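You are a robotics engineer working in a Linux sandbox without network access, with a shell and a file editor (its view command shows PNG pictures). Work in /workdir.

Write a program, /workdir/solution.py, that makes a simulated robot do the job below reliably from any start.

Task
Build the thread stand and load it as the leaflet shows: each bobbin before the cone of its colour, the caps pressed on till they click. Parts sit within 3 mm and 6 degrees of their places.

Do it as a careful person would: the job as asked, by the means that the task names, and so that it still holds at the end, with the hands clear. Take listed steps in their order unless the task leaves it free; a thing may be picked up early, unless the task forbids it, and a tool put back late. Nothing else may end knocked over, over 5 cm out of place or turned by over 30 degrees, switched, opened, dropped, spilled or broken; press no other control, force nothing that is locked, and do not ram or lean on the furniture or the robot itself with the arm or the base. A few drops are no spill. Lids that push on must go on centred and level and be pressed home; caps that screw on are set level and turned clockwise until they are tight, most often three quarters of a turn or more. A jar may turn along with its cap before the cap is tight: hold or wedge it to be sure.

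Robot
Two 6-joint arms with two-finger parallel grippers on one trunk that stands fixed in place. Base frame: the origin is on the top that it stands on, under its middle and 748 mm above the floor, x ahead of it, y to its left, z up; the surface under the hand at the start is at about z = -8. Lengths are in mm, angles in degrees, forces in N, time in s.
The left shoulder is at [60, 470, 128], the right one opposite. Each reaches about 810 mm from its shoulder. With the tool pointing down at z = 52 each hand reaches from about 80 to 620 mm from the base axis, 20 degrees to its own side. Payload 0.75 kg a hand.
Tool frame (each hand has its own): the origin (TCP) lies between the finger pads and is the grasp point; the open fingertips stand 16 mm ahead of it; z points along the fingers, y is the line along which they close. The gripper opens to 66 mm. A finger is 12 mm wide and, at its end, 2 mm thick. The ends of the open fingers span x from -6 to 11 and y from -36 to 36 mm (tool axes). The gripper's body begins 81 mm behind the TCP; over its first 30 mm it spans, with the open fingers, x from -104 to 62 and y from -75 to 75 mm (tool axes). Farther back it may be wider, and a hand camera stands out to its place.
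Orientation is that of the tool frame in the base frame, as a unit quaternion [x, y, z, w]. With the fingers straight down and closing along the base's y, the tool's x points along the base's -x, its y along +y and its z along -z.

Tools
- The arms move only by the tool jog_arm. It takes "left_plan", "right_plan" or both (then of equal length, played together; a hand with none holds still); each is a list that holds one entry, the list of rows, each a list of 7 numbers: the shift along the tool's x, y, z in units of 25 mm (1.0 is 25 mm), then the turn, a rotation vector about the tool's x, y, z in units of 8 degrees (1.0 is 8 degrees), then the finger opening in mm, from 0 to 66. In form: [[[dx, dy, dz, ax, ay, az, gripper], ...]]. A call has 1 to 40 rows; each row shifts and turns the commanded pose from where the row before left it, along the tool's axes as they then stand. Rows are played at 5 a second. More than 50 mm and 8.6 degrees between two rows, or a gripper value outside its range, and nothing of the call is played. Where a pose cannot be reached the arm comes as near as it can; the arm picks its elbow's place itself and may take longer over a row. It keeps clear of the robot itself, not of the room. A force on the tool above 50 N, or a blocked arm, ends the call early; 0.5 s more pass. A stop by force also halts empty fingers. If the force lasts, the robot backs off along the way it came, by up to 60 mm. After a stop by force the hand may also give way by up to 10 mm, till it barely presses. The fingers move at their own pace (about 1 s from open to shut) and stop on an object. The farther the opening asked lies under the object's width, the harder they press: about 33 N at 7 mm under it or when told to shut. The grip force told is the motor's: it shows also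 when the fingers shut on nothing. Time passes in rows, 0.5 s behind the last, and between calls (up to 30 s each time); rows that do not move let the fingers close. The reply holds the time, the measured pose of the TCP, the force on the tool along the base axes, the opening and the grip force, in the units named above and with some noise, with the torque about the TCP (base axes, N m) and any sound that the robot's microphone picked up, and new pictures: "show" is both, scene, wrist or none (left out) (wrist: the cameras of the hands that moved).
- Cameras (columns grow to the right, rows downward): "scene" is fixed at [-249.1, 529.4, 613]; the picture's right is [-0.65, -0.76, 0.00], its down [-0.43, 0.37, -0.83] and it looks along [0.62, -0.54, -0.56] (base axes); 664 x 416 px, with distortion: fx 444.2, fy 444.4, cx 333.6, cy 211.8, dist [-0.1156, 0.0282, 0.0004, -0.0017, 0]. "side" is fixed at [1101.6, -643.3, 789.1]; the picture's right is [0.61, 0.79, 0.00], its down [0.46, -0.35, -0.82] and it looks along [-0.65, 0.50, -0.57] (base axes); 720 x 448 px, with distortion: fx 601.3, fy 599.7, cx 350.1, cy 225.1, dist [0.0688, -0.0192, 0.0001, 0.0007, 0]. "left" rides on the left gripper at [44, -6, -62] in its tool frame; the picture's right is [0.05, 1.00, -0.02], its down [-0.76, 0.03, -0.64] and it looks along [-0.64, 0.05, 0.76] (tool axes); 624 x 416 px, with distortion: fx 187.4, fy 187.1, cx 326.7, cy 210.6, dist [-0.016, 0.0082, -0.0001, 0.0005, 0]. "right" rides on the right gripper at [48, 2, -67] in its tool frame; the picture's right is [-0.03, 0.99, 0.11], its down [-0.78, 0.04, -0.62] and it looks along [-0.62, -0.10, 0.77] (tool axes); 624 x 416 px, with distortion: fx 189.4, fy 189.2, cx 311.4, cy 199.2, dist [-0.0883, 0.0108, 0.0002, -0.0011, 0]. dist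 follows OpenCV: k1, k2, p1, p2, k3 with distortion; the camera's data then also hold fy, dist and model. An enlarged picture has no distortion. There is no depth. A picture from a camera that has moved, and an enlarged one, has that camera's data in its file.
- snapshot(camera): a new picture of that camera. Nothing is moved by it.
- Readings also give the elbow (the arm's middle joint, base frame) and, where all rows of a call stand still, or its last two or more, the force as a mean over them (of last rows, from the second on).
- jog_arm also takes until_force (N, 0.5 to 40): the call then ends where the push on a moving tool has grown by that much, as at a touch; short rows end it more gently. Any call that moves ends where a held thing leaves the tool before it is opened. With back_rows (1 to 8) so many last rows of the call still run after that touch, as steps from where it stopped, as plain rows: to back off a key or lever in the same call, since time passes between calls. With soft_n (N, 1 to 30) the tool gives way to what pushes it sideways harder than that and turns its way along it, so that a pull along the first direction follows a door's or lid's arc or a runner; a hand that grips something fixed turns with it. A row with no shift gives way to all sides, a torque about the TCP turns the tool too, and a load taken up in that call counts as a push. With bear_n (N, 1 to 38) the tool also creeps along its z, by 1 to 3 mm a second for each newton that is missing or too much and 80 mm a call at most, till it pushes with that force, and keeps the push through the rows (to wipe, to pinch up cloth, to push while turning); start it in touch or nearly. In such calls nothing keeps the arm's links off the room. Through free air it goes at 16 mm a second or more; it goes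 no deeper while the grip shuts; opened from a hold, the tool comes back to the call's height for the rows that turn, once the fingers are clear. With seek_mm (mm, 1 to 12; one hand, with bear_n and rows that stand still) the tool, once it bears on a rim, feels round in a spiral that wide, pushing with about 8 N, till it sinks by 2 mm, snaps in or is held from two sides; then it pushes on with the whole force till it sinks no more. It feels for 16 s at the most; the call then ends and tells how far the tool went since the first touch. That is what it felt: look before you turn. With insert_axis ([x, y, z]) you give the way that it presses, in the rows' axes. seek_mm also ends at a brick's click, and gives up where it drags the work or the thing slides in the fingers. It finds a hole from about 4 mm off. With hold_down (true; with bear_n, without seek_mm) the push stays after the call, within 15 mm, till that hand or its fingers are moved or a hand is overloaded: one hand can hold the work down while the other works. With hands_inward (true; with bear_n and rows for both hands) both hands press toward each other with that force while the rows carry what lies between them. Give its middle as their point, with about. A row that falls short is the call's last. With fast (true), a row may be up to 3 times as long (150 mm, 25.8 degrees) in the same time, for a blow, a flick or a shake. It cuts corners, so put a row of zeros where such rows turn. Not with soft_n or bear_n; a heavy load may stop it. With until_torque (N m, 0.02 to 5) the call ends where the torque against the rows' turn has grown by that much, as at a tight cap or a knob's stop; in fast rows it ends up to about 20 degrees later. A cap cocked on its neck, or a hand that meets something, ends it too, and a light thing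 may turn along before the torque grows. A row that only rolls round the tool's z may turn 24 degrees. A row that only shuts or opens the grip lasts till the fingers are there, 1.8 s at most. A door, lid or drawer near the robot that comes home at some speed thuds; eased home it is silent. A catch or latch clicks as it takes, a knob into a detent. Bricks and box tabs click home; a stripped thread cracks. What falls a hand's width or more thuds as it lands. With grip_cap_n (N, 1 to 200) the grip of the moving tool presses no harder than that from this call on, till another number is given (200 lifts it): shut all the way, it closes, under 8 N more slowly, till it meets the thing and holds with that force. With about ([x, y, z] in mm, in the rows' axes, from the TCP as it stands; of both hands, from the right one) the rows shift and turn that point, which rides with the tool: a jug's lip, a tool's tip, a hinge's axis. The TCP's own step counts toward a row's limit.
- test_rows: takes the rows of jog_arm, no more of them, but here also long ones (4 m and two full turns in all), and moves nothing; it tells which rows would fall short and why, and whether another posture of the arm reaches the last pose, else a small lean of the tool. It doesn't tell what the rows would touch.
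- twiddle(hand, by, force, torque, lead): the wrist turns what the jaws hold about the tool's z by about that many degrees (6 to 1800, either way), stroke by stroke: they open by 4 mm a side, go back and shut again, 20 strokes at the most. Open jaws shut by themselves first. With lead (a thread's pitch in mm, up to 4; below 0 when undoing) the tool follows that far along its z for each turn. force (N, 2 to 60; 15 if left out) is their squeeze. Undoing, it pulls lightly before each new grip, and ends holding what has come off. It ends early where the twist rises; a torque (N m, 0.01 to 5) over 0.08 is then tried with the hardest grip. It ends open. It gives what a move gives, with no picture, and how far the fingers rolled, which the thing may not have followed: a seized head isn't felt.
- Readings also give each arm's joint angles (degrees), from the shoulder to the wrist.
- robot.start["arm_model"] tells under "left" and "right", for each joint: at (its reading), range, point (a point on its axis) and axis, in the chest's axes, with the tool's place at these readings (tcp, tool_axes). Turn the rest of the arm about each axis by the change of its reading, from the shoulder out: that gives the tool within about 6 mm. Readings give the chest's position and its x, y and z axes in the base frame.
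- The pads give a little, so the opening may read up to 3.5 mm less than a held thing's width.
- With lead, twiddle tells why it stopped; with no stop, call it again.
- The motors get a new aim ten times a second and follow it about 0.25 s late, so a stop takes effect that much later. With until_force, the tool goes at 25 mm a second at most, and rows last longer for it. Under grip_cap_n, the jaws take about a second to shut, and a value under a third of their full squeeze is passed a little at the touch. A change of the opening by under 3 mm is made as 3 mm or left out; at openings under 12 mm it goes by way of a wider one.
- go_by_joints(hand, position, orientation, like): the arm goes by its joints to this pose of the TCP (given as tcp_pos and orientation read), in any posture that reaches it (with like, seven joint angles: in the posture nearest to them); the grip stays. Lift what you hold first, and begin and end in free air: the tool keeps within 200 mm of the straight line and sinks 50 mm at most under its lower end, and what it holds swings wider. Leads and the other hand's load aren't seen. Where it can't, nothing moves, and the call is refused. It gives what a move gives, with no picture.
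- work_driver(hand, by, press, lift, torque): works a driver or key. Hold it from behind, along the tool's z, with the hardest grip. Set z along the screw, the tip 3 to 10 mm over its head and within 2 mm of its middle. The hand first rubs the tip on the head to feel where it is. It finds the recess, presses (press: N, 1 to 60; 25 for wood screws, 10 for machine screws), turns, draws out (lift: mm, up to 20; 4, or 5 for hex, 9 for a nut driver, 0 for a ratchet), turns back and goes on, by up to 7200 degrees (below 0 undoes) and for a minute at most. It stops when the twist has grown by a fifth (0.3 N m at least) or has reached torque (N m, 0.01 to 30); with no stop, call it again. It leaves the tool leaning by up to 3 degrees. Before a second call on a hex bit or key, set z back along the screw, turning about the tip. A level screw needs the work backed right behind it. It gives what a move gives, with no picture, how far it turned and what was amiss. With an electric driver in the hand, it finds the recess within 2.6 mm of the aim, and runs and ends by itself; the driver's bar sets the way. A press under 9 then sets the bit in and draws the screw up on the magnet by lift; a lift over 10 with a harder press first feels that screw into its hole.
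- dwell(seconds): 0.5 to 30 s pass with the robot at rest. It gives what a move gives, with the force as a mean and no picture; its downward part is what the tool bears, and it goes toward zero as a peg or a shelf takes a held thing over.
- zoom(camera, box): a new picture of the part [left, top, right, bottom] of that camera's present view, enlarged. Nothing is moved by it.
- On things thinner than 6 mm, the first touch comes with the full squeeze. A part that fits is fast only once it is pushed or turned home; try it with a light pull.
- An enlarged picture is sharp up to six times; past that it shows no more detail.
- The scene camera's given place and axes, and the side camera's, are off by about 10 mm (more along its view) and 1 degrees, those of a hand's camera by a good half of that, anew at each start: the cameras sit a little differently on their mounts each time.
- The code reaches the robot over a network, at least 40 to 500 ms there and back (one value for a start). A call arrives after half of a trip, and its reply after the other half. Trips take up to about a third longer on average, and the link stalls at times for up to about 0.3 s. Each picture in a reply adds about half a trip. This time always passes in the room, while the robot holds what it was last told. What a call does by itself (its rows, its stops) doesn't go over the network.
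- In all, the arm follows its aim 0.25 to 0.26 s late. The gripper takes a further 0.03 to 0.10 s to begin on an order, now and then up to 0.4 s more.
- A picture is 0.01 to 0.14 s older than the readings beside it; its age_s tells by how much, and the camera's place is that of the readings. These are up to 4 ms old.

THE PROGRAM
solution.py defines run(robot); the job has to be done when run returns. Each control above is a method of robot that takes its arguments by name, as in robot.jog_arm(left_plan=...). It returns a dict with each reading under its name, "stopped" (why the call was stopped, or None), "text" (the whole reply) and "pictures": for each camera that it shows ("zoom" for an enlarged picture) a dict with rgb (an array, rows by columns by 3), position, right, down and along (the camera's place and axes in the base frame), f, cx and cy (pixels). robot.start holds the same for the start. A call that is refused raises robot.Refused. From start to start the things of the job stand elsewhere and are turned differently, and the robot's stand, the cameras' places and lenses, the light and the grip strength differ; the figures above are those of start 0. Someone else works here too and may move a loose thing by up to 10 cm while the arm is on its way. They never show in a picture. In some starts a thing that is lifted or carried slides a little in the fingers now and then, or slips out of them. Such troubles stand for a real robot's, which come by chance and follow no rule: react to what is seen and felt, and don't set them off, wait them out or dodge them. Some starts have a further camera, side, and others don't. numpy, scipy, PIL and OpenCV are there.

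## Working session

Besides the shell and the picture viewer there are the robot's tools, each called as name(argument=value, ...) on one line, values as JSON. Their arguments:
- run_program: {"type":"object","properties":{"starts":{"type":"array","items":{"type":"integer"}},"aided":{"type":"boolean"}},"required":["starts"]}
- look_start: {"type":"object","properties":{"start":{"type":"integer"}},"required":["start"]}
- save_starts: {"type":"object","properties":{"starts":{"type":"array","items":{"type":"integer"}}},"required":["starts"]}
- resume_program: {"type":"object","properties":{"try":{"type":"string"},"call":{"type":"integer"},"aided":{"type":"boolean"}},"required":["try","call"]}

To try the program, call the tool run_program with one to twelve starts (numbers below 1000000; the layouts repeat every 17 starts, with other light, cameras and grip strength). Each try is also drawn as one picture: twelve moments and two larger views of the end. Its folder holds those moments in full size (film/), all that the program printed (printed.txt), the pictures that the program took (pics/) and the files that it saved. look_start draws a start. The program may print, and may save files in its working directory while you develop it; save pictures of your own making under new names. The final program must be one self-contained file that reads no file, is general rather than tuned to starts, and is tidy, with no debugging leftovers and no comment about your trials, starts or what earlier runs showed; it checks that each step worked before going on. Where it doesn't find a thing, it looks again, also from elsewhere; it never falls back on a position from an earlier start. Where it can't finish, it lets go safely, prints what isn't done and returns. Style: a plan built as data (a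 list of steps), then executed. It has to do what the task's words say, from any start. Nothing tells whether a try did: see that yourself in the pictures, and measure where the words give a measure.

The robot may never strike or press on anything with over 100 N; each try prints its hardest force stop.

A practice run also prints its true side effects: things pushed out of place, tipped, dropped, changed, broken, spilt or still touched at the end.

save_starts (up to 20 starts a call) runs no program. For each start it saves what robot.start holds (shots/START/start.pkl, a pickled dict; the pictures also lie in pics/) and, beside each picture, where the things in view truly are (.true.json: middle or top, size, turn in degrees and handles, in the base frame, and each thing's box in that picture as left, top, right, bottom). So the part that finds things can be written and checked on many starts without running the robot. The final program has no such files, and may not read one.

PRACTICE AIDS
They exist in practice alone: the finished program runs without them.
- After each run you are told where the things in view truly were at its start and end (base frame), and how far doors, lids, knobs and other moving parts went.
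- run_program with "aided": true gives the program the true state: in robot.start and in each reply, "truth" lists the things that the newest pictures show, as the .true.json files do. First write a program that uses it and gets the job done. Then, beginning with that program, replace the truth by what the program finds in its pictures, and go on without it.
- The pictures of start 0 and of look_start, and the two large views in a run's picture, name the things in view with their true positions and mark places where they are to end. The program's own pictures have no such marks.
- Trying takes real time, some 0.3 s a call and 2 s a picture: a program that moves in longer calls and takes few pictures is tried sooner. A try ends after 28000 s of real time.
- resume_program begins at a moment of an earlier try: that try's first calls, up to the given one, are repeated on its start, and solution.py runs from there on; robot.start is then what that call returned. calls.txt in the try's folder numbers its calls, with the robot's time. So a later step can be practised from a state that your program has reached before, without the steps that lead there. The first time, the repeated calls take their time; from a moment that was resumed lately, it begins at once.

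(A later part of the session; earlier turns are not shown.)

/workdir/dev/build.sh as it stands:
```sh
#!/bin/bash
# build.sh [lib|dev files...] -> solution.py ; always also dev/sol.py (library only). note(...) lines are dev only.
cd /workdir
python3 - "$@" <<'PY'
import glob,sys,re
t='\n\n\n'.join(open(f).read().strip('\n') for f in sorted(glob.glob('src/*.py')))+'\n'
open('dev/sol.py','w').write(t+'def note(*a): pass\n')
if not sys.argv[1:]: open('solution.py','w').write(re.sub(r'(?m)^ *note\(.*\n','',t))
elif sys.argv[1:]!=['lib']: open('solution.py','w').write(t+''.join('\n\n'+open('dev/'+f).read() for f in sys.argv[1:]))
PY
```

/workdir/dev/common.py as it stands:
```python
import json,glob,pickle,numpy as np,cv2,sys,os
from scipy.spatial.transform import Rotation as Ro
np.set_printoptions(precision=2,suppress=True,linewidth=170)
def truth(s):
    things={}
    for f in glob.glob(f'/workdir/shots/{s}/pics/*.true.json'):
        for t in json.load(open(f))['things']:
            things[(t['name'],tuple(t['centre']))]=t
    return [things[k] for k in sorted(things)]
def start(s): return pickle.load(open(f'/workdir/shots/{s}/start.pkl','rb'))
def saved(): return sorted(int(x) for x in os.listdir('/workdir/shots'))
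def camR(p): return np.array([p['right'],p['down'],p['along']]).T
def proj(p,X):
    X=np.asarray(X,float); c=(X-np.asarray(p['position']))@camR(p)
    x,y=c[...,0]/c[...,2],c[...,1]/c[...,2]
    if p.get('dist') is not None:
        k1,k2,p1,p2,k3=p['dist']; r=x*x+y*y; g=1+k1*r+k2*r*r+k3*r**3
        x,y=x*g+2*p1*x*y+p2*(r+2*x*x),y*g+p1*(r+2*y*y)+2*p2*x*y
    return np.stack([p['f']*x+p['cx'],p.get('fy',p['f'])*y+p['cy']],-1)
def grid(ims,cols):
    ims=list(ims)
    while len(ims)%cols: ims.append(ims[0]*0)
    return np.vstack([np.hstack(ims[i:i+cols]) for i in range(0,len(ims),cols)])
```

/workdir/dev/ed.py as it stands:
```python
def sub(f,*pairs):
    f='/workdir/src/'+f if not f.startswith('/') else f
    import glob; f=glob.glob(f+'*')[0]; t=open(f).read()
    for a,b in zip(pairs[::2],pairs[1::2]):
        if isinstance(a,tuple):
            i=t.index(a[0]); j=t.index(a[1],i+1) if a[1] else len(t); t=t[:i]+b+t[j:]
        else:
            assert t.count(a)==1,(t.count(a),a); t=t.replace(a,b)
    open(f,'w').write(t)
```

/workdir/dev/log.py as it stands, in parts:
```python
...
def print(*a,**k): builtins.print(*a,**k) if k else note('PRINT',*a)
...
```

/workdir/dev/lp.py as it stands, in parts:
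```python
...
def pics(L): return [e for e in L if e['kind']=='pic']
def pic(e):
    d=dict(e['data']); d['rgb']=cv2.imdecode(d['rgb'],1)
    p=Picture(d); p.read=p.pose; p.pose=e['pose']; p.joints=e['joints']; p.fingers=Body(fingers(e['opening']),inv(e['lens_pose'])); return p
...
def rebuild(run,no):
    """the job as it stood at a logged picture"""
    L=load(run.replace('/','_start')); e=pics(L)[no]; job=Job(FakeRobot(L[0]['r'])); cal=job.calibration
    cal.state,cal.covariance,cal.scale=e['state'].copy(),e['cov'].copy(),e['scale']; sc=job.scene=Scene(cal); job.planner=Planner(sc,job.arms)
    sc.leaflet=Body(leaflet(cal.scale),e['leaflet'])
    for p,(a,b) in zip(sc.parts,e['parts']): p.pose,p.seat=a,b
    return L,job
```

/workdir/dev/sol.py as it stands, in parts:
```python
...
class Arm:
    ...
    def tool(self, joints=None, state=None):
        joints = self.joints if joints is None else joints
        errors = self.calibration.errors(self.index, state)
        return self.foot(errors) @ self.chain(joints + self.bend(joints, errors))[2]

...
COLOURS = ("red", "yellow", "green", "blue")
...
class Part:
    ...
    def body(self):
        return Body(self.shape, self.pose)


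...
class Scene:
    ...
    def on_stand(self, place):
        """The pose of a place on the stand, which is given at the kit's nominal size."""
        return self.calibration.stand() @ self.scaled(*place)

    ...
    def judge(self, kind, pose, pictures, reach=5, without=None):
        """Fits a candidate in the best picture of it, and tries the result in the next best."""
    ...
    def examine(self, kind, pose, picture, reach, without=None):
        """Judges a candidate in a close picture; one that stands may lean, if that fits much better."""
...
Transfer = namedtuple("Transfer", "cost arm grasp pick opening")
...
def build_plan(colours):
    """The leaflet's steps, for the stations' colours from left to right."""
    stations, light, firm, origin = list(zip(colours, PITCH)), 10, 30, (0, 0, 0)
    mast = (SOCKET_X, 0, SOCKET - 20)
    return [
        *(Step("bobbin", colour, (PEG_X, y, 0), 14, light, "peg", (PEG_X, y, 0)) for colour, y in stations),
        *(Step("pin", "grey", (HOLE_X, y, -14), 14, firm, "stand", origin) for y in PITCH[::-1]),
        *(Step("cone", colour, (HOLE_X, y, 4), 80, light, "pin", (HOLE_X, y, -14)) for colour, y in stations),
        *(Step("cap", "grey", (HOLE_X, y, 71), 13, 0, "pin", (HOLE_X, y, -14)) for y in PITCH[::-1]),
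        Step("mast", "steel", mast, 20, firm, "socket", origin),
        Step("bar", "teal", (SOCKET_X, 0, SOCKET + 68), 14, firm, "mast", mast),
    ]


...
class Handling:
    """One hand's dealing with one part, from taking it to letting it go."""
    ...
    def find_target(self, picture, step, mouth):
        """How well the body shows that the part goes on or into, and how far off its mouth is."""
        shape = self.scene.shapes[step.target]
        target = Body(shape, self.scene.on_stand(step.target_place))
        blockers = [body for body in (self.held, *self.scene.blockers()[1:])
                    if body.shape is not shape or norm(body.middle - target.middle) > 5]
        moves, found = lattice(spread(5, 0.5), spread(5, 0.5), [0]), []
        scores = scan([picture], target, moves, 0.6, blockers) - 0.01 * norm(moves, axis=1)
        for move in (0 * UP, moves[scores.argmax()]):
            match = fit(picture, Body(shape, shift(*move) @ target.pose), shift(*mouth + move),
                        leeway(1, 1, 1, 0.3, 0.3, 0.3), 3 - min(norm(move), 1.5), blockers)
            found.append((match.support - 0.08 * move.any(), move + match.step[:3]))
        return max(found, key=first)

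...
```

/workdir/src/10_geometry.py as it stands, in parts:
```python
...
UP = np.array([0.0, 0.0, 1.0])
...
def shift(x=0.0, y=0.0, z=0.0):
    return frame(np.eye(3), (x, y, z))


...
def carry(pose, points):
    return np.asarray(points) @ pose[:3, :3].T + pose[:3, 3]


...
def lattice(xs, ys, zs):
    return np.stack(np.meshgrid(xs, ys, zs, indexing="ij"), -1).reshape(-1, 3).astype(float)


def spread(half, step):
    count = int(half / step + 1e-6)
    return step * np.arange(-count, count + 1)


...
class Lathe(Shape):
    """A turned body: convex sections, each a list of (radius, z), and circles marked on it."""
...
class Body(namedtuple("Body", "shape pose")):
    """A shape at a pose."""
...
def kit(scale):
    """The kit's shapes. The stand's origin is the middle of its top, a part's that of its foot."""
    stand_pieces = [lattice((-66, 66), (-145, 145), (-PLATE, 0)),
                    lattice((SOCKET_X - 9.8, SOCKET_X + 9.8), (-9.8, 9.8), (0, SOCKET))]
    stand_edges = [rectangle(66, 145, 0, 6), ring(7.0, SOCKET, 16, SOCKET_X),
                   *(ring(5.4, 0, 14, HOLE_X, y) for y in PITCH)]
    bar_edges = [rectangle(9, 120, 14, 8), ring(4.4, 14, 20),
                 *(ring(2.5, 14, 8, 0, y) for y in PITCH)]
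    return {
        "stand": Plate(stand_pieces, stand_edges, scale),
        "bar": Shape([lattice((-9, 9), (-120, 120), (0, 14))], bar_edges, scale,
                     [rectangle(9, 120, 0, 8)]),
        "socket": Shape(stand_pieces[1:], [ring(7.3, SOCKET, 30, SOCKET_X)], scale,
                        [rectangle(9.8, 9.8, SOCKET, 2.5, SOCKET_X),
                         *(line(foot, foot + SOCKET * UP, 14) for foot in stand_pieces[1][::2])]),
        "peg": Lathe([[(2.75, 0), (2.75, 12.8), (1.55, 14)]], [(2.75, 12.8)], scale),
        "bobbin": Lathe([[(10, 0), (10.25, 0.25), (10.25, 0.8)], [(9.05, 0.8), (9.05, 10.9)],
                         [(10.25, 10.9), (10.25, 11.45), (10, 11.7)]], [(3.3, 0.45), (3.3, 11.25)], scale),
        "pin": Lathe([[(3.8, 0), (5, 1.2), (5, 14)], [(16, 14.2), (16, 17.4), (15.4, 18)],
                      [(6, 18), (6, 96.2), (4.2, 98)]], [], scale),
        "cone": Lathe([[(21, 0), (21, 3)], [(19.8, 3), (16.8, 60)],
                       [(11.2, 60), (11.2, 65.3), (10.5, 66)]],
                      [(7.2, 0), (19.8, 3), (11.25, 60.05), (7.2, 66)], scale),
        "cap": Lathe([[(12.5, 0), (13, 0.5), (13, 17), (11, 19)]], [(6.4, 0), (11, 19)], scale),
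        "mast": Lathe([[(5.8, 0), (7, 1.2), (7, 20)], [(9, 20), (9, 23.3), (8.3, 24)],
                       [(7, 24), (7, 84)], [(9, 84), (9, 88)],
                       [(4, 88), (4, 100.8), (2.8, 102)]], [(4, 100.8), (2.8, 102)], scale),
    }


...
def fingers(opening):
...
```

```bash
cd /workdir && cat dev/lp.py; ls runs | tail -20
```

```text
# helpers for logged pictures
from common import *
import sol
from sol import *
def load(run):
    d=glob.glob(f'/workdir/runs/{run}*')
    return pickle.load(open(sorted(d)[0]+'/log.pkl','rb'))
def pics(L): return [e for e in L if e['kind']=='pic']
def pic(e):
    d=dict(e['data']); d['rgb']=cv2.imdecode(d['rgb'],1)
    p=Picture(d); p.read=p.pose; p.pose=e['pose']; p.joints=e['joints']; p.fingers=Body(fingers(e['opening']),inv(e['lens_pose'])); return p
def bgr(p): return np.ascontiguousarray(np.uint8(np.clip(p.rgb,0,255))[:,:,::-1])
def label(im,t):
    im=np.ascontiguousarray(im); cv2.putText(im,t,(3,14),0,.45,(0,0,0),3);cv2.putText(im,t,(3,14),0,.45,(0,255,255),1); return im
class FakeRobot:
    Refused=KeyError
    def __init__(s,start): s.start=start
    def go_by_joints(s,**k): pass
def rig(L):
    cal=Calibration(); r=FakeRobot(L[0]['r']); return cal,{n:Arm(r,n,cal) for n in('left','right')}
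def draw(im,p,body,col=(0,0,255),k=1,blockers=()):
    px=p.outline(body,blockers)[1]
    for u,v in px: cv2.circle(im,(int((u+.5)*k*16-8),int((v+.5)*k*16-8)),14,col,-1,cv2.LINE_AA,4)
    return im
def big(p,k): return cv2.resize(bgr(p),None,fx=k,fy=k,interpolation=cv2.INTER_CUBIC)
def tri(obs):
    A=np.zeros((3,3));b=np.zeros(3)
    for p,uv in obs:
        d=unit(p.rays(np.array([uv],float))[0]); M=np.eye(3)-np.outer(d,d); A+=M; b+=M@p.eye
    return np.linalg.solve(A,b)
def onz(p,uv,z):
    d=p.rays(np.array([uv],float))[0]; return p.eye+d*(z-p.eye[2])/d[2]
def standpose(e): return shift(*e['state'][:3])@turn('z',e['state'][3])
RUNS=[f'011_start{s}' for s in range(102,111)]+[f'012_start{s}' for s in range(111,119)]
def recal(L):
    E=pics(L); cal,A=rig(L); st=E[-1]['state']; st=st.copy() if len(st)==48 else np.r_[st[:5],st[[0,1,3]],st[5:]]; cal.state=st.copy(); stand=kit(1)['stand']; lm=furnishings(1)['landmarks']; o=''
    for e in E:
        if e['tag'] not in('cal','survey'): continue
        a=A[e['hand']]; p=a.register(pic(e))
        if e['tag']=='cal': a.observe_fingers(p)
        o+=' '+'.S'[a.observe(p,stand,cal.stand,4,.7) is not None]+'.T'[a.observe(p,lm,cal.tray,5,.6,[Body(stand,cal.stand())]) is not None]
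    cal.note=o
    return cal,A
def crop(p,px,w,t=''):
    c=(px.min(0)+px.max(0))/2; k=w/(np.ptp(px,axis=0).max()*1.25)
    M=np.array([[-k,0,w/2+k*c[0]],[0,-k,w/2+k*c[1]]]); im=cv2.warpAffine(bgr(p),M,(w,w),flags=cv2.INTER_CUBIC); im=np.uint8(255*(im/255.)**.7)
    for u,v in px@M[:,:2].T+M[:,2]: cv2.circle(im,(int(u*16),int(v*16)),20,(255,255,0),-1,cv2.LINE_AA,4)
    return label(im,t)
def rebuild(run,no):
    """the job as it stood at a logged picture"""
    L=load(run.replace('/','_start')); e=pics(L)[no]; job=Job(FakeRobot(L[0]['r'])); cal=job.calibration
    cal.state,cal.covariance,cal.scale=e['state'].copy(),e['cov'].copy(),e['scale']; sc=job.scene=Scene(cal); job.planner=Planner(sc,job.arms)
    sc.leaflet=Body(leaflet(cal.scale),e['leaflet'])
    for p,(a,b) in zip(sc.parts,e['parts']): p.pose,p.seat=a,b
    return L,job
022_start147
022_start149
022_start150
022_start152
023_start153
023_start155
023_start156
023_start158
023_start159
023_start161
023_start163
023_start164
024_start0
024_start126
024_start165
024_start168
024_start171
024_start174
024_start177
024_start183
```

```bash
cd /workdir/dev && cat > /workdir/dev/ms.py <<'EOF'
from lp import *
import lp,re
np.set_printoptions(precision=1,suppress=True,linewidth=170)
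num=lambda s:[float(x) for x in re.findall(r'-?\d+\.?\d*',s)]
ld=lp.load; plan=build_plan(COLOURS)
for d in sorted(glob.glob('/workdir/runs/02[34]_*')):
    run=d.split('/')[-1]; L=ld(run); E=pics(L); lp.load=lambda r:L; cur=None; o=run+' '; n=0
    for l in open(d+'/o.txt'):
        m=re.match(r'\[(\d+) p(-?\d+)\] +(\S+) ?(.*)',l); c,p,k,r=m.groups(); no=int(p)
        if k=='pick': cur=r.split()[1]
        if (k,cur) not in(('pick','mast'),('sits','mast'),('target','bar'),('pick','bar')) or n>5: continue
        n+=1; e=E[no]; _,job=rebuild(run,no); arm=job.arms[e['hand']=='right']; arm.joints=e['joints']; sc=job.scene; P=pic(e)
        part=next(q for q in sc.parts if q.kind==cur)
        if k=='pick': s=sc.examine(cur,part.pose,P,14,part); o+=f'| pick {cur} {num(r)[1]:.2f}>{s.support:.2f} '
        if k=='sits': s=sc.judge(cur,sc.on_stand(plan[-2].seat),[P],5,part); o+=f'| sits {num(r)[0]:.2f}>{s.support:.2f} '
        if k=='target':
            f=max(e['fits'][:4],key=lambda f:f['support']); step=plan[-1]
            h=Handling(job,part,Transfer(0,arm,inv(f['pose'])@arm.tool(),None,0))
            P.fingers=Body(fingers(e['opening']+4),P.fingers.pose); mouth=carry(sc.on_stand(step.seat),step.depth*sc.scale*UP)
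            s2,mv=h.find_target(P,step,mouth); o+=f'| target {num(r)[0]:.2f}>{s2:.2f} {np.array(num(r)[2:5])} {mv}'
    print(o)
EOF
python3 ms.py
```

```text
023_start153 | pick mast 0.76>0.75 | sits 0.75>0.73 | pick bar 0.92>0.92 | target 0.66>0.75 [-0.8 -0.2 -0.3] [-0.7 -0.5 -0.2]
023_start155 | pick mast 0.78>0.74 | sits 0.71>0.68 | pick bar 0.93>0.93 | target 0.62>0.81 [-0.5 -0.2  0.2] [-0.4 -0.3  0.1]
023_start156 | pick mast 0.79>0.81 | sits 0.71>0.71 | pick bar 0.93>0.93 | target 0.59>0.77 [-0.3 -0.2 -1.3] [-0.   0.4 -0.1]
023_start158 | pick mast 0.82>0.76 | sits 0.68>0.66 | pick bar 0.93>0.93 | target 0.74>0.72 [-0.6  1.1 -0.4] [-0.4  1.4 -0.2]
023_start159 | pick mast 0.71>0.72 | sits 0.72>0.75 | pick bar 0.92>0.92 | target 0.75>0.73 [0.2 0.3 0.7] [0.1 0.6 0.5]
023_start161 | pick mast 0.87>0.74 | sits 0.69>0.71 | pick bar 0.92>0.92 | target 0.79>0.76 [-0.1 -0.8 -0.7] [-0.2 -0.3 -0.5]
023_start163 | pick mast 0.72>0.76 | sits 0.73>0.71 | pick bar 0.93>0.93 | target 0.61>0.80 [-0.6 -0.4  0.6] [-0.3 -0.8  0.3]
023_start164 | pick mast 0.76>0.71 | sits 0.67>0.73 | pick bar 0.91>0.91 | target 0.77>0.74 [-0.  -1.   0.1] [-0.4 -0.  -0.5]
024_start0 | pick mast 0.81>0.78 | sits 0.68>0.71 | pick bar 0.91>0.91 | target 0.64>0.72 [-0.1  0.2 -0.3] [-0.1  0.2  0.5]
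024_start126 | pick mast 0.72>0.71 | sits 0.78>0.74 | pick bar 0.91>0.91 | target 0.78>0.76 [-0.7 -0.6  0.5] [-0.6 -0.8  0.6]
024_start165 | pick mast 0.77>0.73 | sits 0.73>0.73 | pick bar 0.91>0.91 | target 0.66>0.69 [-0.1  0.1 -0.1] [-0.2  0.7 -0.2]
024_start168 | pick mast 0.76>0.70 | sits 0.73>0.76 | pick bar 0.89>0.89 | target 0.69>0.72 [ 0.5 -0.6 -0.4] [ 0.6 -1.  -0.8]
024_start171 | pick mast 0.83>0.71 | sits 0.71>0.72 | pick bar 0.95>0.95 | target 0.65>0.65 [-0.6 -0.2  0.4] [-0.5 -0.4  0.5]
024_start174 | pick mast 0.78>0.70 | sits 0.64>0.67 | pick bar 0.95>0.95 | target 0.56>0.67 [-0.2  0.  -0.1] [-0.  -0.2  0.1]
024_start177 | pick mast 0.77>0.71 | sits 0.71>0.73 | pick bar 0.58>0.58 | target 0.54>0.67 [ 0.5 -0.1  0.6] [ 0.5 -0.4  0.5]| target 0.58>0.69 [-0.2 -0.7  0.1] [-0.2 -0.7  0.2]| target 0.63>0.63 [ 0.2 -0.5  0.6] [ 0.3 -0.8  0.6]
024_start183 | pick mast 0.72>0.68 | sits 0.63>0.65 | pick bar 0.93>0.93 | target 0.63>0.74 [-0.2 -0.4 -0.4] [-0.3 -0.2 -0.4]
```

```bash
cd /workdir && cat > /tmp/e.py <<'EOF'
import sys; sys.path.insert(0,'/workdir/dev')
from ed import sub
sub('10',('''        "mast": Lathe(''','''    }
'''),'''        "mast": Lathe(mast, [], scale),
        "spigot": Lathe(mast, [(4, 100.8), (2.8, 102)], scale),     # the mast, seen from close above
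''',
'''    return {
        "stand": Plate''','''    mast = [[(5.8, 0), (7, 1.2), (7, 20)], [(9, 20), (9, 23.3), (8.3, 24)], [(7, 24), (7, 84)],
            [(9, 84), (9, 88)], [(4, 88), (4, 100.8), (2.8, 102)]]
    return {
        "stand": Plate''')
sub('60','''14, firm, "mast", mast),''','''14, firm, "spigot", mast),''',
('''        shape = self.scene.shapes[step.target]
''','''        moves, found = lattice(spread(5, 0.5)'''),'''        target = Body(self.scene.shapes[step.target], self.scene.on_stand(step.target_place))
        blockers = [body for body in (self.held, *self.scene.blockers()[1:])
                    if norm(body.middle - target.middle) > 0.5]
''','''Body(shape, shift(*move) @ target.pose)''','''Body(target.shape, shift(*move) @ target.pose)''')
EOF
python3 /tmp/e.py && dev/build.sh log.py && cd dev && python3 ms.py | cut -c1-110; python3 -c "
for s in range(178,235): print(s,s%17,end=' | ')"
```

```text
023_start153 | pick mast 0.76>0.76 | sits 0.75>0.75 | pick bar 0.92>0.92 | target 0.66>0.75 [-0.8 -0.2 -0.3] [
023_start155 | pick mast 0.78>0.78 | sits 0.71>0.71 | pick bar 0.93>0.93 | target 0.62>0.81 [-0.5 -0.2  0.2] [
023_start156 | pick mast 0.79>0.79 | sits 0.71>0.71 | pick bar 0.93>0.93 | target 0.59>0.77 [-0.3 -0.2 -1.3] [
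023_start158 | pick mast 0.82>0.82 | sits 0.68>0.68 | pick bar 0.93>0.93 | target 0.74>0.72 [-0.6  1.1 -0.4] [
023_start159 | pick mast 0.71>0.71 | sits 0.72>0.72 | pick bar 0.92>0.92 | target 0.75>0.73 [0.2 0.3 0.7] [0.1
023_start161 | pick mast 0.87>0.87 | sits 0.69>0.69 | pick bar 0.92>0.92 | target 0.79>0.76 [-0.1 -0.8 -0.7] [
023_start163 | pick mast 0.72>0.72 | sits 0.73>0.73 | pick bar 0.93>0.93 | target 0.61>0.80 [-0.6 -0.4  0.6] [
023_start164 | pick mast 0.76>0.76 | sits 0.67>0.67 | pick bar 0.91>0.91 | target 0.77>0.74 [-0.  -1.   0.1] [
024_start0 | pick mast 0.81>0.81 | sits 0.68>0.68 | pick bar 0.91>0.91 | target 0.64>0.72 [-0.1  0.2 -0.3] [-0
024_start126 | pick mast 0.72>0.72 | sits 0.78>0.78 | pick bar 0.91>0.91 | target 0.78>0.76 [-0.7 -0.6  0.5] [
024_start165 | pick mast 0.77>0.77 | sits 0.73>0.73 | pick bar 0.91>0.91 | target 0.66>0.69 [-0.1  0.1 -0.1] [
024_start168 | pick mast 0.76>0.76 | sits 0.73>0.73 | pick bar 0.89>0.89 | target 0.69>0.72 [ 0.5 -0.6 -0.4] [
024_start171 | pick mast 0.83>0.83 | sits 0.71>0.71 | pick bar 0.95>0.95 | target 0.65>0.65 [-0.6 -0.2  0.4] [
024_start174 | pick mast 0.78>0.78 | sits 0.64>0.64 | pick bar 0.95>0.95 | target 0.56>0.67 [-0.2  0.  -0.1] [
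024_start177 | pick mast 0.77>0.77 | sits 0.71>0.71 | pick bar 0.58>0.58 | target 0.54>0.67 [ 0.5 -0.1  0.6] [
024_start183 | pick mast 0.72>0.72 | sits 0.63>0.63 | pick bar 0.93>0.93 | target 0.63>0.74 [-0.2 -0.4 -0.4] [
178 8 | 179 9 | 180 10 | 181 11 | 182 12 | 183 13 | 184 14 | 185 15 | 186 16 | 187 0 | 188 1 | 189 2 | 190 3 | 191 4 | 192 5 | 193 6 | 194 7 | 195 8 | 196 9 | 197 10 | 198 11 | 199 12 | 200 13 | 201 14 | 202 15 | 203 16 | 204 0 | 205 1 | 206 2 | 207 3 | 208 4 | 209 5 | 210 6 | 211 7 | 212 8 | 213 9 | 214 10 | 215 11 | 216 12 | 217 13 | 218 14 | 219 15 | 220 16 | 221 0 | 222 1 | 223 2 | 224 3 | 225 4 | 226 5 | 227 6 | 228 7 | 229 8 | 230 9 | 231 10 | 232 11 | 233 12 | 234 13 | 
```

run_program(starts=[177,179,180,181,184,185,186,190])

```text
start 177: the program ran to its end; ended at 1359 s after 714 calls; force stops 0; side effects: none; picture: runs/025_start177/film.png
truly, at the start (base frame, mm): thread stand base middle [339.0, -4.0, 39.0], turned -87.0 degrees; spool pin middle [247.0, 302.0, 9.0], turned -82.0 degrees; red thread cone middle [424.0, -203.0, 29.0], turned -87.0 degrees; red bobbin middle [212.0, -200.0, 3.0], turned 112.0 degrees; spool pin middle [399.0, 264.0, 46.0], turned 72.0 degrees; yellow thread cone middle [349.0, -207.0, 29.0], turned -87.0 degrees; yellow bobbin middle [252.0, -303.0, 3.0], turned 68.0 degrees; spool pin middle [341.0, 199.0, 46.0], turned 4.0 degrees; green thread cone middle [422.0, -266.0, 29.0], turned 172.0 degrees; green bobbin middle [319.0, -330.0, 3.0], turned -5.0 degrees; spool pin middle [402.0, 202.0, 46.0], turned 113.0 degrees; blue thread cone middle [334.0, -292.0, 29.0], turned -68.0 degrees; blue bobbin middle [258.0, -225.0, 3.0], turned -37.0 degrees; mast rod middle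 [366.0, 321.0, 47.0], turned -133.0 degrees; thread guide bar middle [220.0, -11.0, 5.0], turned -87.0 degrees; spool cap middle [214.0, 316.0, 7.0], turned -97.0 degrees
truly, at the end (base frame, mm): thread stand base middle [339.0, -4.0, 39.0], turned -87.0 degrees; spool pin middle [339.0, 95.0, 52.0], turned -60.0 degrees; red thread cone middle [340.0, 96.0, 54.0], turned -1.0 degrees; red bobbin middle [290.0, 92.0, 24.0], turned 132.0 degrees; spool pin middle [343.0, 29.0, 52.0], turned 50.0 degrees; yellow thread cone middle [343.0, 30.0, 54.0], turned -71.0 degrees; yellow bobbin middle [294.0, 27.0, 24.0], turned 88.0 degrees; spool pin middle [347.0, -37.0, 52.0], turned -6.0 degrees; green thread cone middle [347.0, -36.0, 54.0], turned -161.0 degrees; green bobbin middle [297.0, -39.0, 24.0], turned -1.0 degrees; spool pin middle [350.0, -103.0, 52.0], turned 82.0 degrees; blue thread cone middle [351.0, -102.0, 54.0], turned -41.0 degrees; blue bobbin middle [301.0, -105.0, 24.0], turned -33.0 degrees; mast rod middle [388.0, -2.0, 110.0], turned -166.0 degrees; thread guide bar middle [388.0, -2.0, 150.0], turned -87.0 degrees; spool cap middle [343.0, 29.0, 95.0], turned -99.0 degrees

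start 179: the program ran to its end; ended at 1223 s after 750 calls; force stops 0; side effects: none; picture: runs/025_start179/film.png
truly, at the start (base frame, mm): thread stand base middle [333.0, -41.0, 39.0], turned -86.0 degrees; spool pin middle [387.0, 352.0, 38.0], turned 179.0 degrees; red thread cone middle [421.0, -239.0, 28.0], turned -86.0 degrees; red bobbin middle [284.0, -354.0, 3.0], turned 125.0 degrees; spool pin middle [166.0, 244.0, 44.0], turned -59.0 degrees; yellow thread cone middle [345.0, -244.0, 28.0], turned -86.0 degrees; yellow bobbin middle [334.0, -422.0, -3.0], turned 72.0 degrees; spool pin middle [333.0, 162.0, 45.0], turned -40.0 degrees; green thread cone middle [345.0, -354.0, 28.0], turned 165.0 degrees; green bobbin middle [420.0, -359.0, 3.0], turned 90.0 degrees; spool pin middle [394.0, 166.0, 45.0], turned 131.0 degrees; blue thread cone middle [233.0, -275.0, 28.0], turned 161.0 degrees; blue bobbin middle [528.0, -282.0, -3.0], turned 116.0 degrees; mast rod middle [356.0, 284.0, 46.0], turned 70.0 degrees; thread guide bar middle [214.0, -49.0, 4.0], turned -86.0 degrees; spool cap middle [257.0, 285.0, 6.0], turned 109.0 degrees
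truly, at the end (base frame, mm): thread stand base middle [334.0, -39.0, 39.0], turned -87.0 degrees; spool pin middle [334.0, 60.0, 51.0], turned 135.0 degrees; red thread cone middle [334.0, 60.0, 53.0], turned -72.0 degrees; red bobbin middle [285.0, 58.0, 24.0], turned -159.0 degrees; spool pin middle [338.0, -6.0, 51.0], turned -57.0 degrees; yellow thread cone middle [338.0, -6.0, 53.0], turned -60.0 degrees; yellow bobbin middle [289.0, -8.0, 24.0], turned 64.0 degrees; spool pin middle [342.0, -72.0, 51.0], turned -49.0 degrees; green thread cone middle [342.0, -71.0, 53.0], turned -155.0 degrees; green bobbin middle [292.0, -74.0, 24.0], turned 118.0 degrees; spool pin middle [345.0, -138.0, 51.0], turned 134.0 degrees; blue thread cone middle [344.0, -137.0, 53.0], turned 163.0 degrees; blue bobbin middle [296.0, -140.0, 24.0], turned 82.0 degrees; mast rod middle [383.0, -36.0, 110.0], turned 30.0 degrees; thread guide bar middle [383.0, -36.0, 149.0], turned -87.0 degrees; spool cap middle [342.0, -72.0, 94.0], turned 16.0 degrees

start 180: the program ran to its end; ended at 1311 s after 757 calls; force stops 0; side effects: none; picture: runs/025_start180/film.png
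truly, at the start (base frame, mm): thread stand base middle [325.0, -15.0, 39.0], turned -84.0 degrees; spool pin middle [310.0, 248.0, 46.0], turned -9.0 degrees; red thread cone middle [420.0, -208.0, 29.0], turned -84.0 degrees; red bobbin middle [372.0, -394.0, -2.0], turned 107.0 degrees; spool pin middle [342.0, 365.0, 39.0], turned -63.0 degrees; yellow thread cone middle [345.0, -216.0, 29.0], turned -84.0 degrees; yellow bobbin middle [463.0, -325.0, 4.0], turned -61.0 degrees; spool pin middle [317.0, 187.0, 46.0], turned 130.0 degrees; green thread cone middle [299.0, -341.0, 29.0], turned 63.0 degrees; green bobbin middle [208.0, -223.0, 4.0], turned -150.0 degrees; spool pin middle [377.0, 194.0, 46.0], turned 68.0 degrees; blue thread cone middle [397.0, -296.0, 29.0], turned 180.0 degrees; blue bobbin middle [414.0, -348.0, 4.0], turned 114.0 degrees; mast rod middle [335.0, 309.0, 47.0], turned 5.0 degrees; thread guide bar middle [207.0, -27.0, 5.0], turned -84.0 degrees; spool cap middle [156.0, 356.0, 1.0], turned -77.0 degrees
truly, at the end (base frame, mm): thread stand base middle [325.0, -14.0, 39.0], turned -84.0 degrees; spool pin middle [328.0, 19.0, 52.0], turned -22.0 degrees; red thread cone middle [322.0, 85.0, 54.0], turned -53.0 degrees; red bobbin middle [272.0, 79.0, 24.0], turned 146.0 degrees; spool pin middle [335.0, -46.0, 52.0], turned -104.0 degrees; yellow thread cone middle [329.0, 20.0, 54.0], turned -52.0 degrees; yellow bobbin middle [278.0, 14.0, 24.0], turned -5.0 degrees; spool pin middle [341.0, -112.0, 52.0], turned 101.0 degrees; green thread cone middle [335.0, -47.0, 54.0], turned 93.0 degrees; green bobbin middle [286.0, -52.0, 24.0], turned -107.0 degrees; spool pin middle [321.0, 84.0, 52.0], turned 65.0 degrees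; blue thread cone middle [341.0, -111.0, 54.0], turned -148.0 degrees; blue bobbin middle [293.0, -117.0, 24.0], turned 76.0 degrees; mast rod middle [374.0, -9.0, 110.0], turned -26.0 degrees; thread guide bar middle [374.0, -9.0, 149.0], turned -84.0 degrees; spool cap middle [321.0, 84.0, 94.0], turned -112.0 degrees

start 181: the program ran to its end; ended at 2871 s after 1384 calls; force stops 0; side effects: none; picture: runs/025_start181/film.png
truly, at the start (base frame, mm): thread stand base middle [297.0, -13.0, 44.0], turned -91.0 degrees; spool pin middle [393.0, 347.0, 53.0], turned -90.0 degrees; red thread cone middle [390.0, -346.0, 33.0], turned -155.0 degrees; red bobbin middle [226.0, -311.0, 7.0], turned -23.0 degrees; spool pin middle [463.0, 270.0, 7.0], turned 126.0 degrees; yellow thread cone middle [353.0, -214.0, 33.0], turned -89.0 degrees; yellow bobbin middle [234.0, -255.0, 7.0], turned -87.0 degrees; spool pin middle [314.0, 196.0, 51.0], turned 154.0 degrees; green thread cone middle [274.0, -312.0, 33.0], turned 174.0 degrees; green bobbin middle [177.0, -229.0, 7.0], turned 83.0 degrees; spool pin middle [378.0, 196.0, 51.0], turned 0.0 degrees; blue thread cone middle [300.0, -211.0, 33.0], turned -176.0 degrees; blue bobbin middle [331.0, -264.0, 7.0], turned 120.0 degrees; mast rod middle [348.0, 320.0, 52.0], turned -147.0 degrees; thread guide bar middle [175.0, -11.0, 8.0], turned -91.0 degrees; spool cap middle [157.0, 340.0, 10.0], turned 27.0 degrees
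truly, at the end (base frame, mm): thread stand base middle [298.0, -13.0, 44.0], turned -91.0 degrees; spool pin middle [304.0, 21.0, 57.0], turned -126.0 degrees; red thread cone middle [306.0, 91.0, 59.0], turned -94.0 degrees; red bobbin middle [255.0, 90.0, 28.0], turned -16.0 degrees; spool pin middle [305.0, 90.0, 57.0], turned -139.0 degrees; yellow thread cone middle [304.0, 22.0, 59.0], turned -81.0 degrees; yellow bobbin middle [253.0, 21.0, 28.0], turned 18.0 degrees; spool pin middle [303.0, -48.0, 57.0], turned 140.0 degrees; green thread cone middle [303.0, -47.0, 59.0], turned -159.0 degrees; green bobbin middle [252.0, -47.0, 28.0], turned 93.0 degrees; spool pin middle [302.0, -116.0, 57.0], turned -36.0 degrees; blue thread cone middle [301.0, -115.0, 59.0], turned -147.0 degrees; blue bobbin middle [252.0, -115.0, 28.0], turned 115.0 degrees; mast rod middle [348.0, 320.0, 52.0], turned -147.0 degrees; thread guide bar middle [175.0, -11.0, 8.0], turned -91.0 degrees; spool cap middle [157.0, 340.0, 10.0], turned 27.0 degrees

start 184: the program ran to its end; ended at 1293 s after 693 calls; force stops 0; side effects: none; picture: runs/025_start184/film.png
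truly, at the start (base frame, mm): thread stand base middle [352.0, -8.0, 43.0], turned -83.0 degrees; spool pin middle [482.0, 345.0, 6.0], turned -97.0 degrees; red thread cone middle [455.0, -209.0, 32.0], turned -83.0 degrees; red bobbin middle [440.0, -391.0, 0.0], turned 172.0 degrees; spool pin middle [398.0, 274.0, 50.0], turned -165.0 degrees; yellow thread cone middle [377.0, -218.0, 32.0], turned -83.0 degrees; yellow bobbin middle [602.0, -244.0, 0.0], turned -65.0 degrees; spool pin middle [342.0, 203.0, 50.0], turned -87.0 degrees; green thread cone middle [374.0, -302.0, 32.0], turned 81.0 degrees; green bobbin middle [485.0, -249.0, 6.0], turned 28.0 degrees; spool pin middle [405.0, 211.0, 50.0], turned -177.0 degrees; blue thread cone middle [473.0, -308.0, 32.0], turned 151.0 degrees; blue bobbin middle [375.0, -346.0, 6.0], turned -174.0 degrees; mast rod middle [359.0, 331.0, 51.0], turned 62.0 degrees; thread guide bar middle [230.0, -23.0, 7.0], turned -83.0 degrees; spool cap middle [266.0, 396.0, 3.0], turned -137.0 degrees
truly, at the end (base frame, mm): thread stand base middle [352.0, -8.0, 43.0], turned -83.0 degrees; spool pin middle [346.0, 95.0, 56.0], turned -139.0 degrees; red thread cone middle [347.0, 96.0, 58.0], turned -75.0 degrees; red bobbin middle [296.0, 90.0, 27.0], turned 169.0 degrees; spool pin middle [363.0, -41.0, 56.0], turned 167.0 degrees; yellow thread cone middle [355.0, 28.0, 58.0], turned -63.0 degrees; yellow bobbin middle [304.0, 22.0, 27.0], turned -21.0 degrees; spool pin middle [370.0, -109.0, 56.0], turned -78.0 degrees; green thread cone middle [362.0, -40.0, 58.0], turned 114.0 degrees; green bobbin middle [312.0, -47.0, 27.0], turned 129.0 degrees; spool pin middle [355.0, 28.0, 56.0], turned 165.0 degrees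; blue thread cone middle [370.0, -109.0, 58.0], turned 171.0 degrees; blue bobbin middle [320.0, -115.0, 27.0], turned 168.0 degrees; mast rod middle [403.0, -2.0, 117.0], turned 59.0 degrees; thread guide bar middle [403.0, -2.0, 158.0], turned -84.0 degrees; spool cap middle [355.0, 28.0, 101.0], turned -165.0 degrees

start 185: the program ran to its end; ended at 1210 s after 742 calls; force stops 0; side effects: none; picture: runs/025_start185/film.png
truly, at the start (base frame, mm): thread stand base middle [373.0, 96.0, 47.0], turned -87.0 degrees; spool pin middle [208.0, 416.0, 52.0], turned -82.0 degrees; red thread cone middle [460.0, -106.0, 37.0], turned -87.0 degrees; red bobbin middle [465.0, -165.0, 11.0], turned 26.0 degrees; spool pin middle [466.0, 485.0, 46.0], turned -92.0 degrees; yellow thread cone middle [383.0, -111.0, 37.0], turned -87.0 degrees; yellow bobbin middle [293.0, -99.0, 11.0], turned -37.0 degrees; spool pin middle [375.0, 304.0, 54.0], turned 6.0 degrees; green thread cone middle [382.0, -179.0, 37.0], turned 61.0 degrees; green bobbin middle [368.0, -244.0, 11.0], turned 42.0 degrees; spool pin middle [437.0, 307.0, 54.0], turned -136.0 degrees; blue thread cone middle [294.0, -242.0, 37.0], turned 141.0 degrees; blue bobbin middle [405.0, -289.0, 5.0], turned 100.0 degrees; mast rod middle [400.0, 427.0, 55.0], turned 90.0 degrees; thread guide bar middle [252.0, 89.0, 12.0], turned -87.0 degrees; spool cap middle [322.0, 484.0, 8.0], turned 33.0 degrees
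truly, at the end (base frame, mm): thread stand base middle [373.0, 97.0, 47.0], turned -87.0 degrees; spool pin middle [374.0, 198.0, 60.0], turned -105.0 degrees; red thread cone middle [375.0, 197.0, 62.0], turned -48.0 degrees; red bobbin middle [324.0, 196.0, 32.0], turned -1.0 degrees; spool pin middle [384.0, -4.0, 60.0], turned -150.0 degrees; yellow thread cone middle [378.0, 132.0, 62.0], turned -37.0 degrees; yellow bobbin middle [328.0, 128.0, 32.0], turned -47.0 degrees; spool pin middle [377.0, 131.0, 60.0], turned -1.0 degrees; green thread cone middle [381.0, 65.0, 62.0], turned 65.0 degrees; green bobbin middle [331.0, 62.0, 32.0], turned 22.0 degrees; spool pin middle [381.0, 64.0, 60.0], turned -168.0 degrees; blue thread cone middle [385.0, -3.0, 62.0], turned 157.0 degrees; blue bobbin middle [334.0, -6.0, 32.0], turned 84.0 degrees; mast rod middle [423.0, 99.0, 120.0], turned 70.0 degrees; thread guide bar middle [423.0, 99.0, 160.0], turned -87.0 degrees; spool cap middle [374.0, 198.0, 104.0], turned 30.0 degrees

start 186: the program ran to its end; ended at 1367 s after 735 calls; force stops 0; side effects: none; picture: runs/025_start186/film.png
truly, at the start (base frame, mm): thread stand base middle [358.0, -13.0, 38.0], turned -86.0 degrees; spool pin middle [354.0, 249.0, 45.0], turned -138.0 degrees; red thread cone middle [444.0, -210.0, 28.0], turned -86.0 degrees; red bobbin middle [278.0, -278.0, 2.0], turned 3.0 degrees; spool pin middle [493.0, 309.0, 2.0], turned -74.0 degrees; yellow thread cone middle [369.0, -214.0, 28.0], turned -86.0 degrees; yellow bobbin middle [334.0, -348.0, 2.0], turned -129.0 degrees; spool pin middle [358.0, 189.0, 45.0], turned 48.0 degrees; green thread cone middle [439.0, -263.0, 28.0],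 turned 180.0 degrees; green bobbin middle [567.0, -263.0, -3.0], turned -44.0 degrees; spool pin middle [419.0, 192.0, 45.0], turned 54.0 degrees; blue thread cone middle [366.0, -318.0, 28.0], turned 138.0 degrees; blue bobbin middle [296.0, -241.0, 2.0], turned 100.0 degrees; mast rod middle [382.0, 309.0, 46.0], turned 32.0 degrees; thread guide bar middle [240.0, -20.0, 4.0], turned -86.0 degrees; spool cap middle [280.0, 385.0, 0.0], turned -125.0 degrees
truly, at the end (base frame, mm): thread stand base middle [359.0, -10.0, 38.0], turned -86.0 degrees; spool pin middle [367.0, -42.0, 50.0], turned -160.0 degrees; red thread cone middle [359.0, 89.0, 52.0], turned -131.0 degrees; red bobbin middle [310.0, 86.0, 23.0], turned 18.0 degrees; spool pin middle [359.0, 88.0, 50.0], turned -140.0 degrees; yellow thread cone middle [364.0, 23.0, 52.0], turned -59.0 degrees; yellow bobbin middle [314.0, 21.0, 23.0], turned -139.0 degrees; spool pin middle [371.0, -107.0, 50.0], turned 13.0 degrees; green thread cone middle [368.0, -42.0, 52.0], turned -154.0 degrees; green bobbin middle [319.0, -45.0, 23.0], turned -4.0 degrees; spool pin middle [363.0, 23.0, 50.0], turned 31.0 degrees; blue thread cone middle [372.0, -107.0, 52.0], turned 165.0 degrees; blue bobbin middle [323.0, -110.0, 23.0], turned 104.0 degrees; mast rod middle [408.0, -7.0, 108.0], turned 1.0 degrees; thread guide bar middle [407.0, -6.0, 148.0], turned -87.0 degrees; spool cap middle [363.0, 23.0, 93.0], turned -160.0 degrees

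start 190: the program ran to its end; ended at 1264 s after 745 calls; force stops 0; side effects: none; picture: runs/025_start190/film.png
truly, at the start (base frame, mm): thread stand base middle [373.0, -4.0, 46.0], turned -89.0 degrees; spool pin middle [217.0, 334.0, 51.0], turned 123.0 degrees; red thread cone middle [452.0, -208.0, 36.0], turned -89.0 degrees; red bobbin middle [363.0, -338.0, 10.0], turned -173.0 degrees; spool pin middle [526.0, 284.0, 9.0], turned 94.0 degrees; yellow thread cone middle [375.0, -209.0, 36.0], turned -89.0 degrees; yellow bobbin middle [313.0, -395.0, 4.0], turned 163.0 degrees; spool pin middle [383.0, 201.0, 53.0], turned 17.0 degrees; green thread cone middle [320.0, -247.0, 36.0], turned 49.0 degrees; green bobbin middle [559.0, -266.0, 4.0], turned 33.0 degrees; spool pin middle [445.0, 202.0, 53.0], turned 179.0 degrees; blue thread cone middle [421.0, -334.0, 36.0], turned -109.0 degrees; blue bobbin middle [488.0, -389.0, 4.0], turned -8.0 degrees; mast rod middle [412.0, 323.0, 54.0], turned -173.0 degrees; thread guide bar middle [253.0, -6.0, 11.0], turned -89.0 degrees; spool cap middle [264.0, 321.0, 13.0], turned 161.0 degrees
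truly, at the end (base frame, mm): thread stand base middle [373.0, -3.0, 46.0], turned -89.0 degrees; spool pin middle [379.0, 30.0, 58.0], turned 109.0 degrees; red thread cone middle [378.0, 98.0, 60.0], turned -100.0 degrees; red bobbin middle [328.0, 97.0, 31.0], turned -77.0 degrees; spool pin middle [377.0, 97.0, 58.0], turned -47.0 degrees; yellow thread cone middle [379.0, 31.0, 60.0], turned -64.0 degrees; yellow bobbin middle [329.0, 30.0, 31.0], turned -145.0 degrees; spool pin middle [380.0, -36.0, 58.0], turned -9.0 degrees; green thread cone middle [380.0, -35.0, 60.0], turned 61.0 degrees; green bobbin middle [330.0, -37.0, 31.0], turned 84.0 degrees; spool pin middle [380.0, -104.0, 58.0], turned -179.0 degrees; blue thread cone middle [381.0, -103.0, 60.0], turned -72.0 degrees; blue bobbin middle [331.0, -104.0, 31.0], turned -12.0 degrees; mast rod middle [423.0, -3.0, 117.0], turned 150.0 degrees; thread guide bar middle [423.0, -3.0, 158.0], turned -89.0 degrees; spool cap middle [380.0, -36.0, 102.0], turned 148.0 degrees
```

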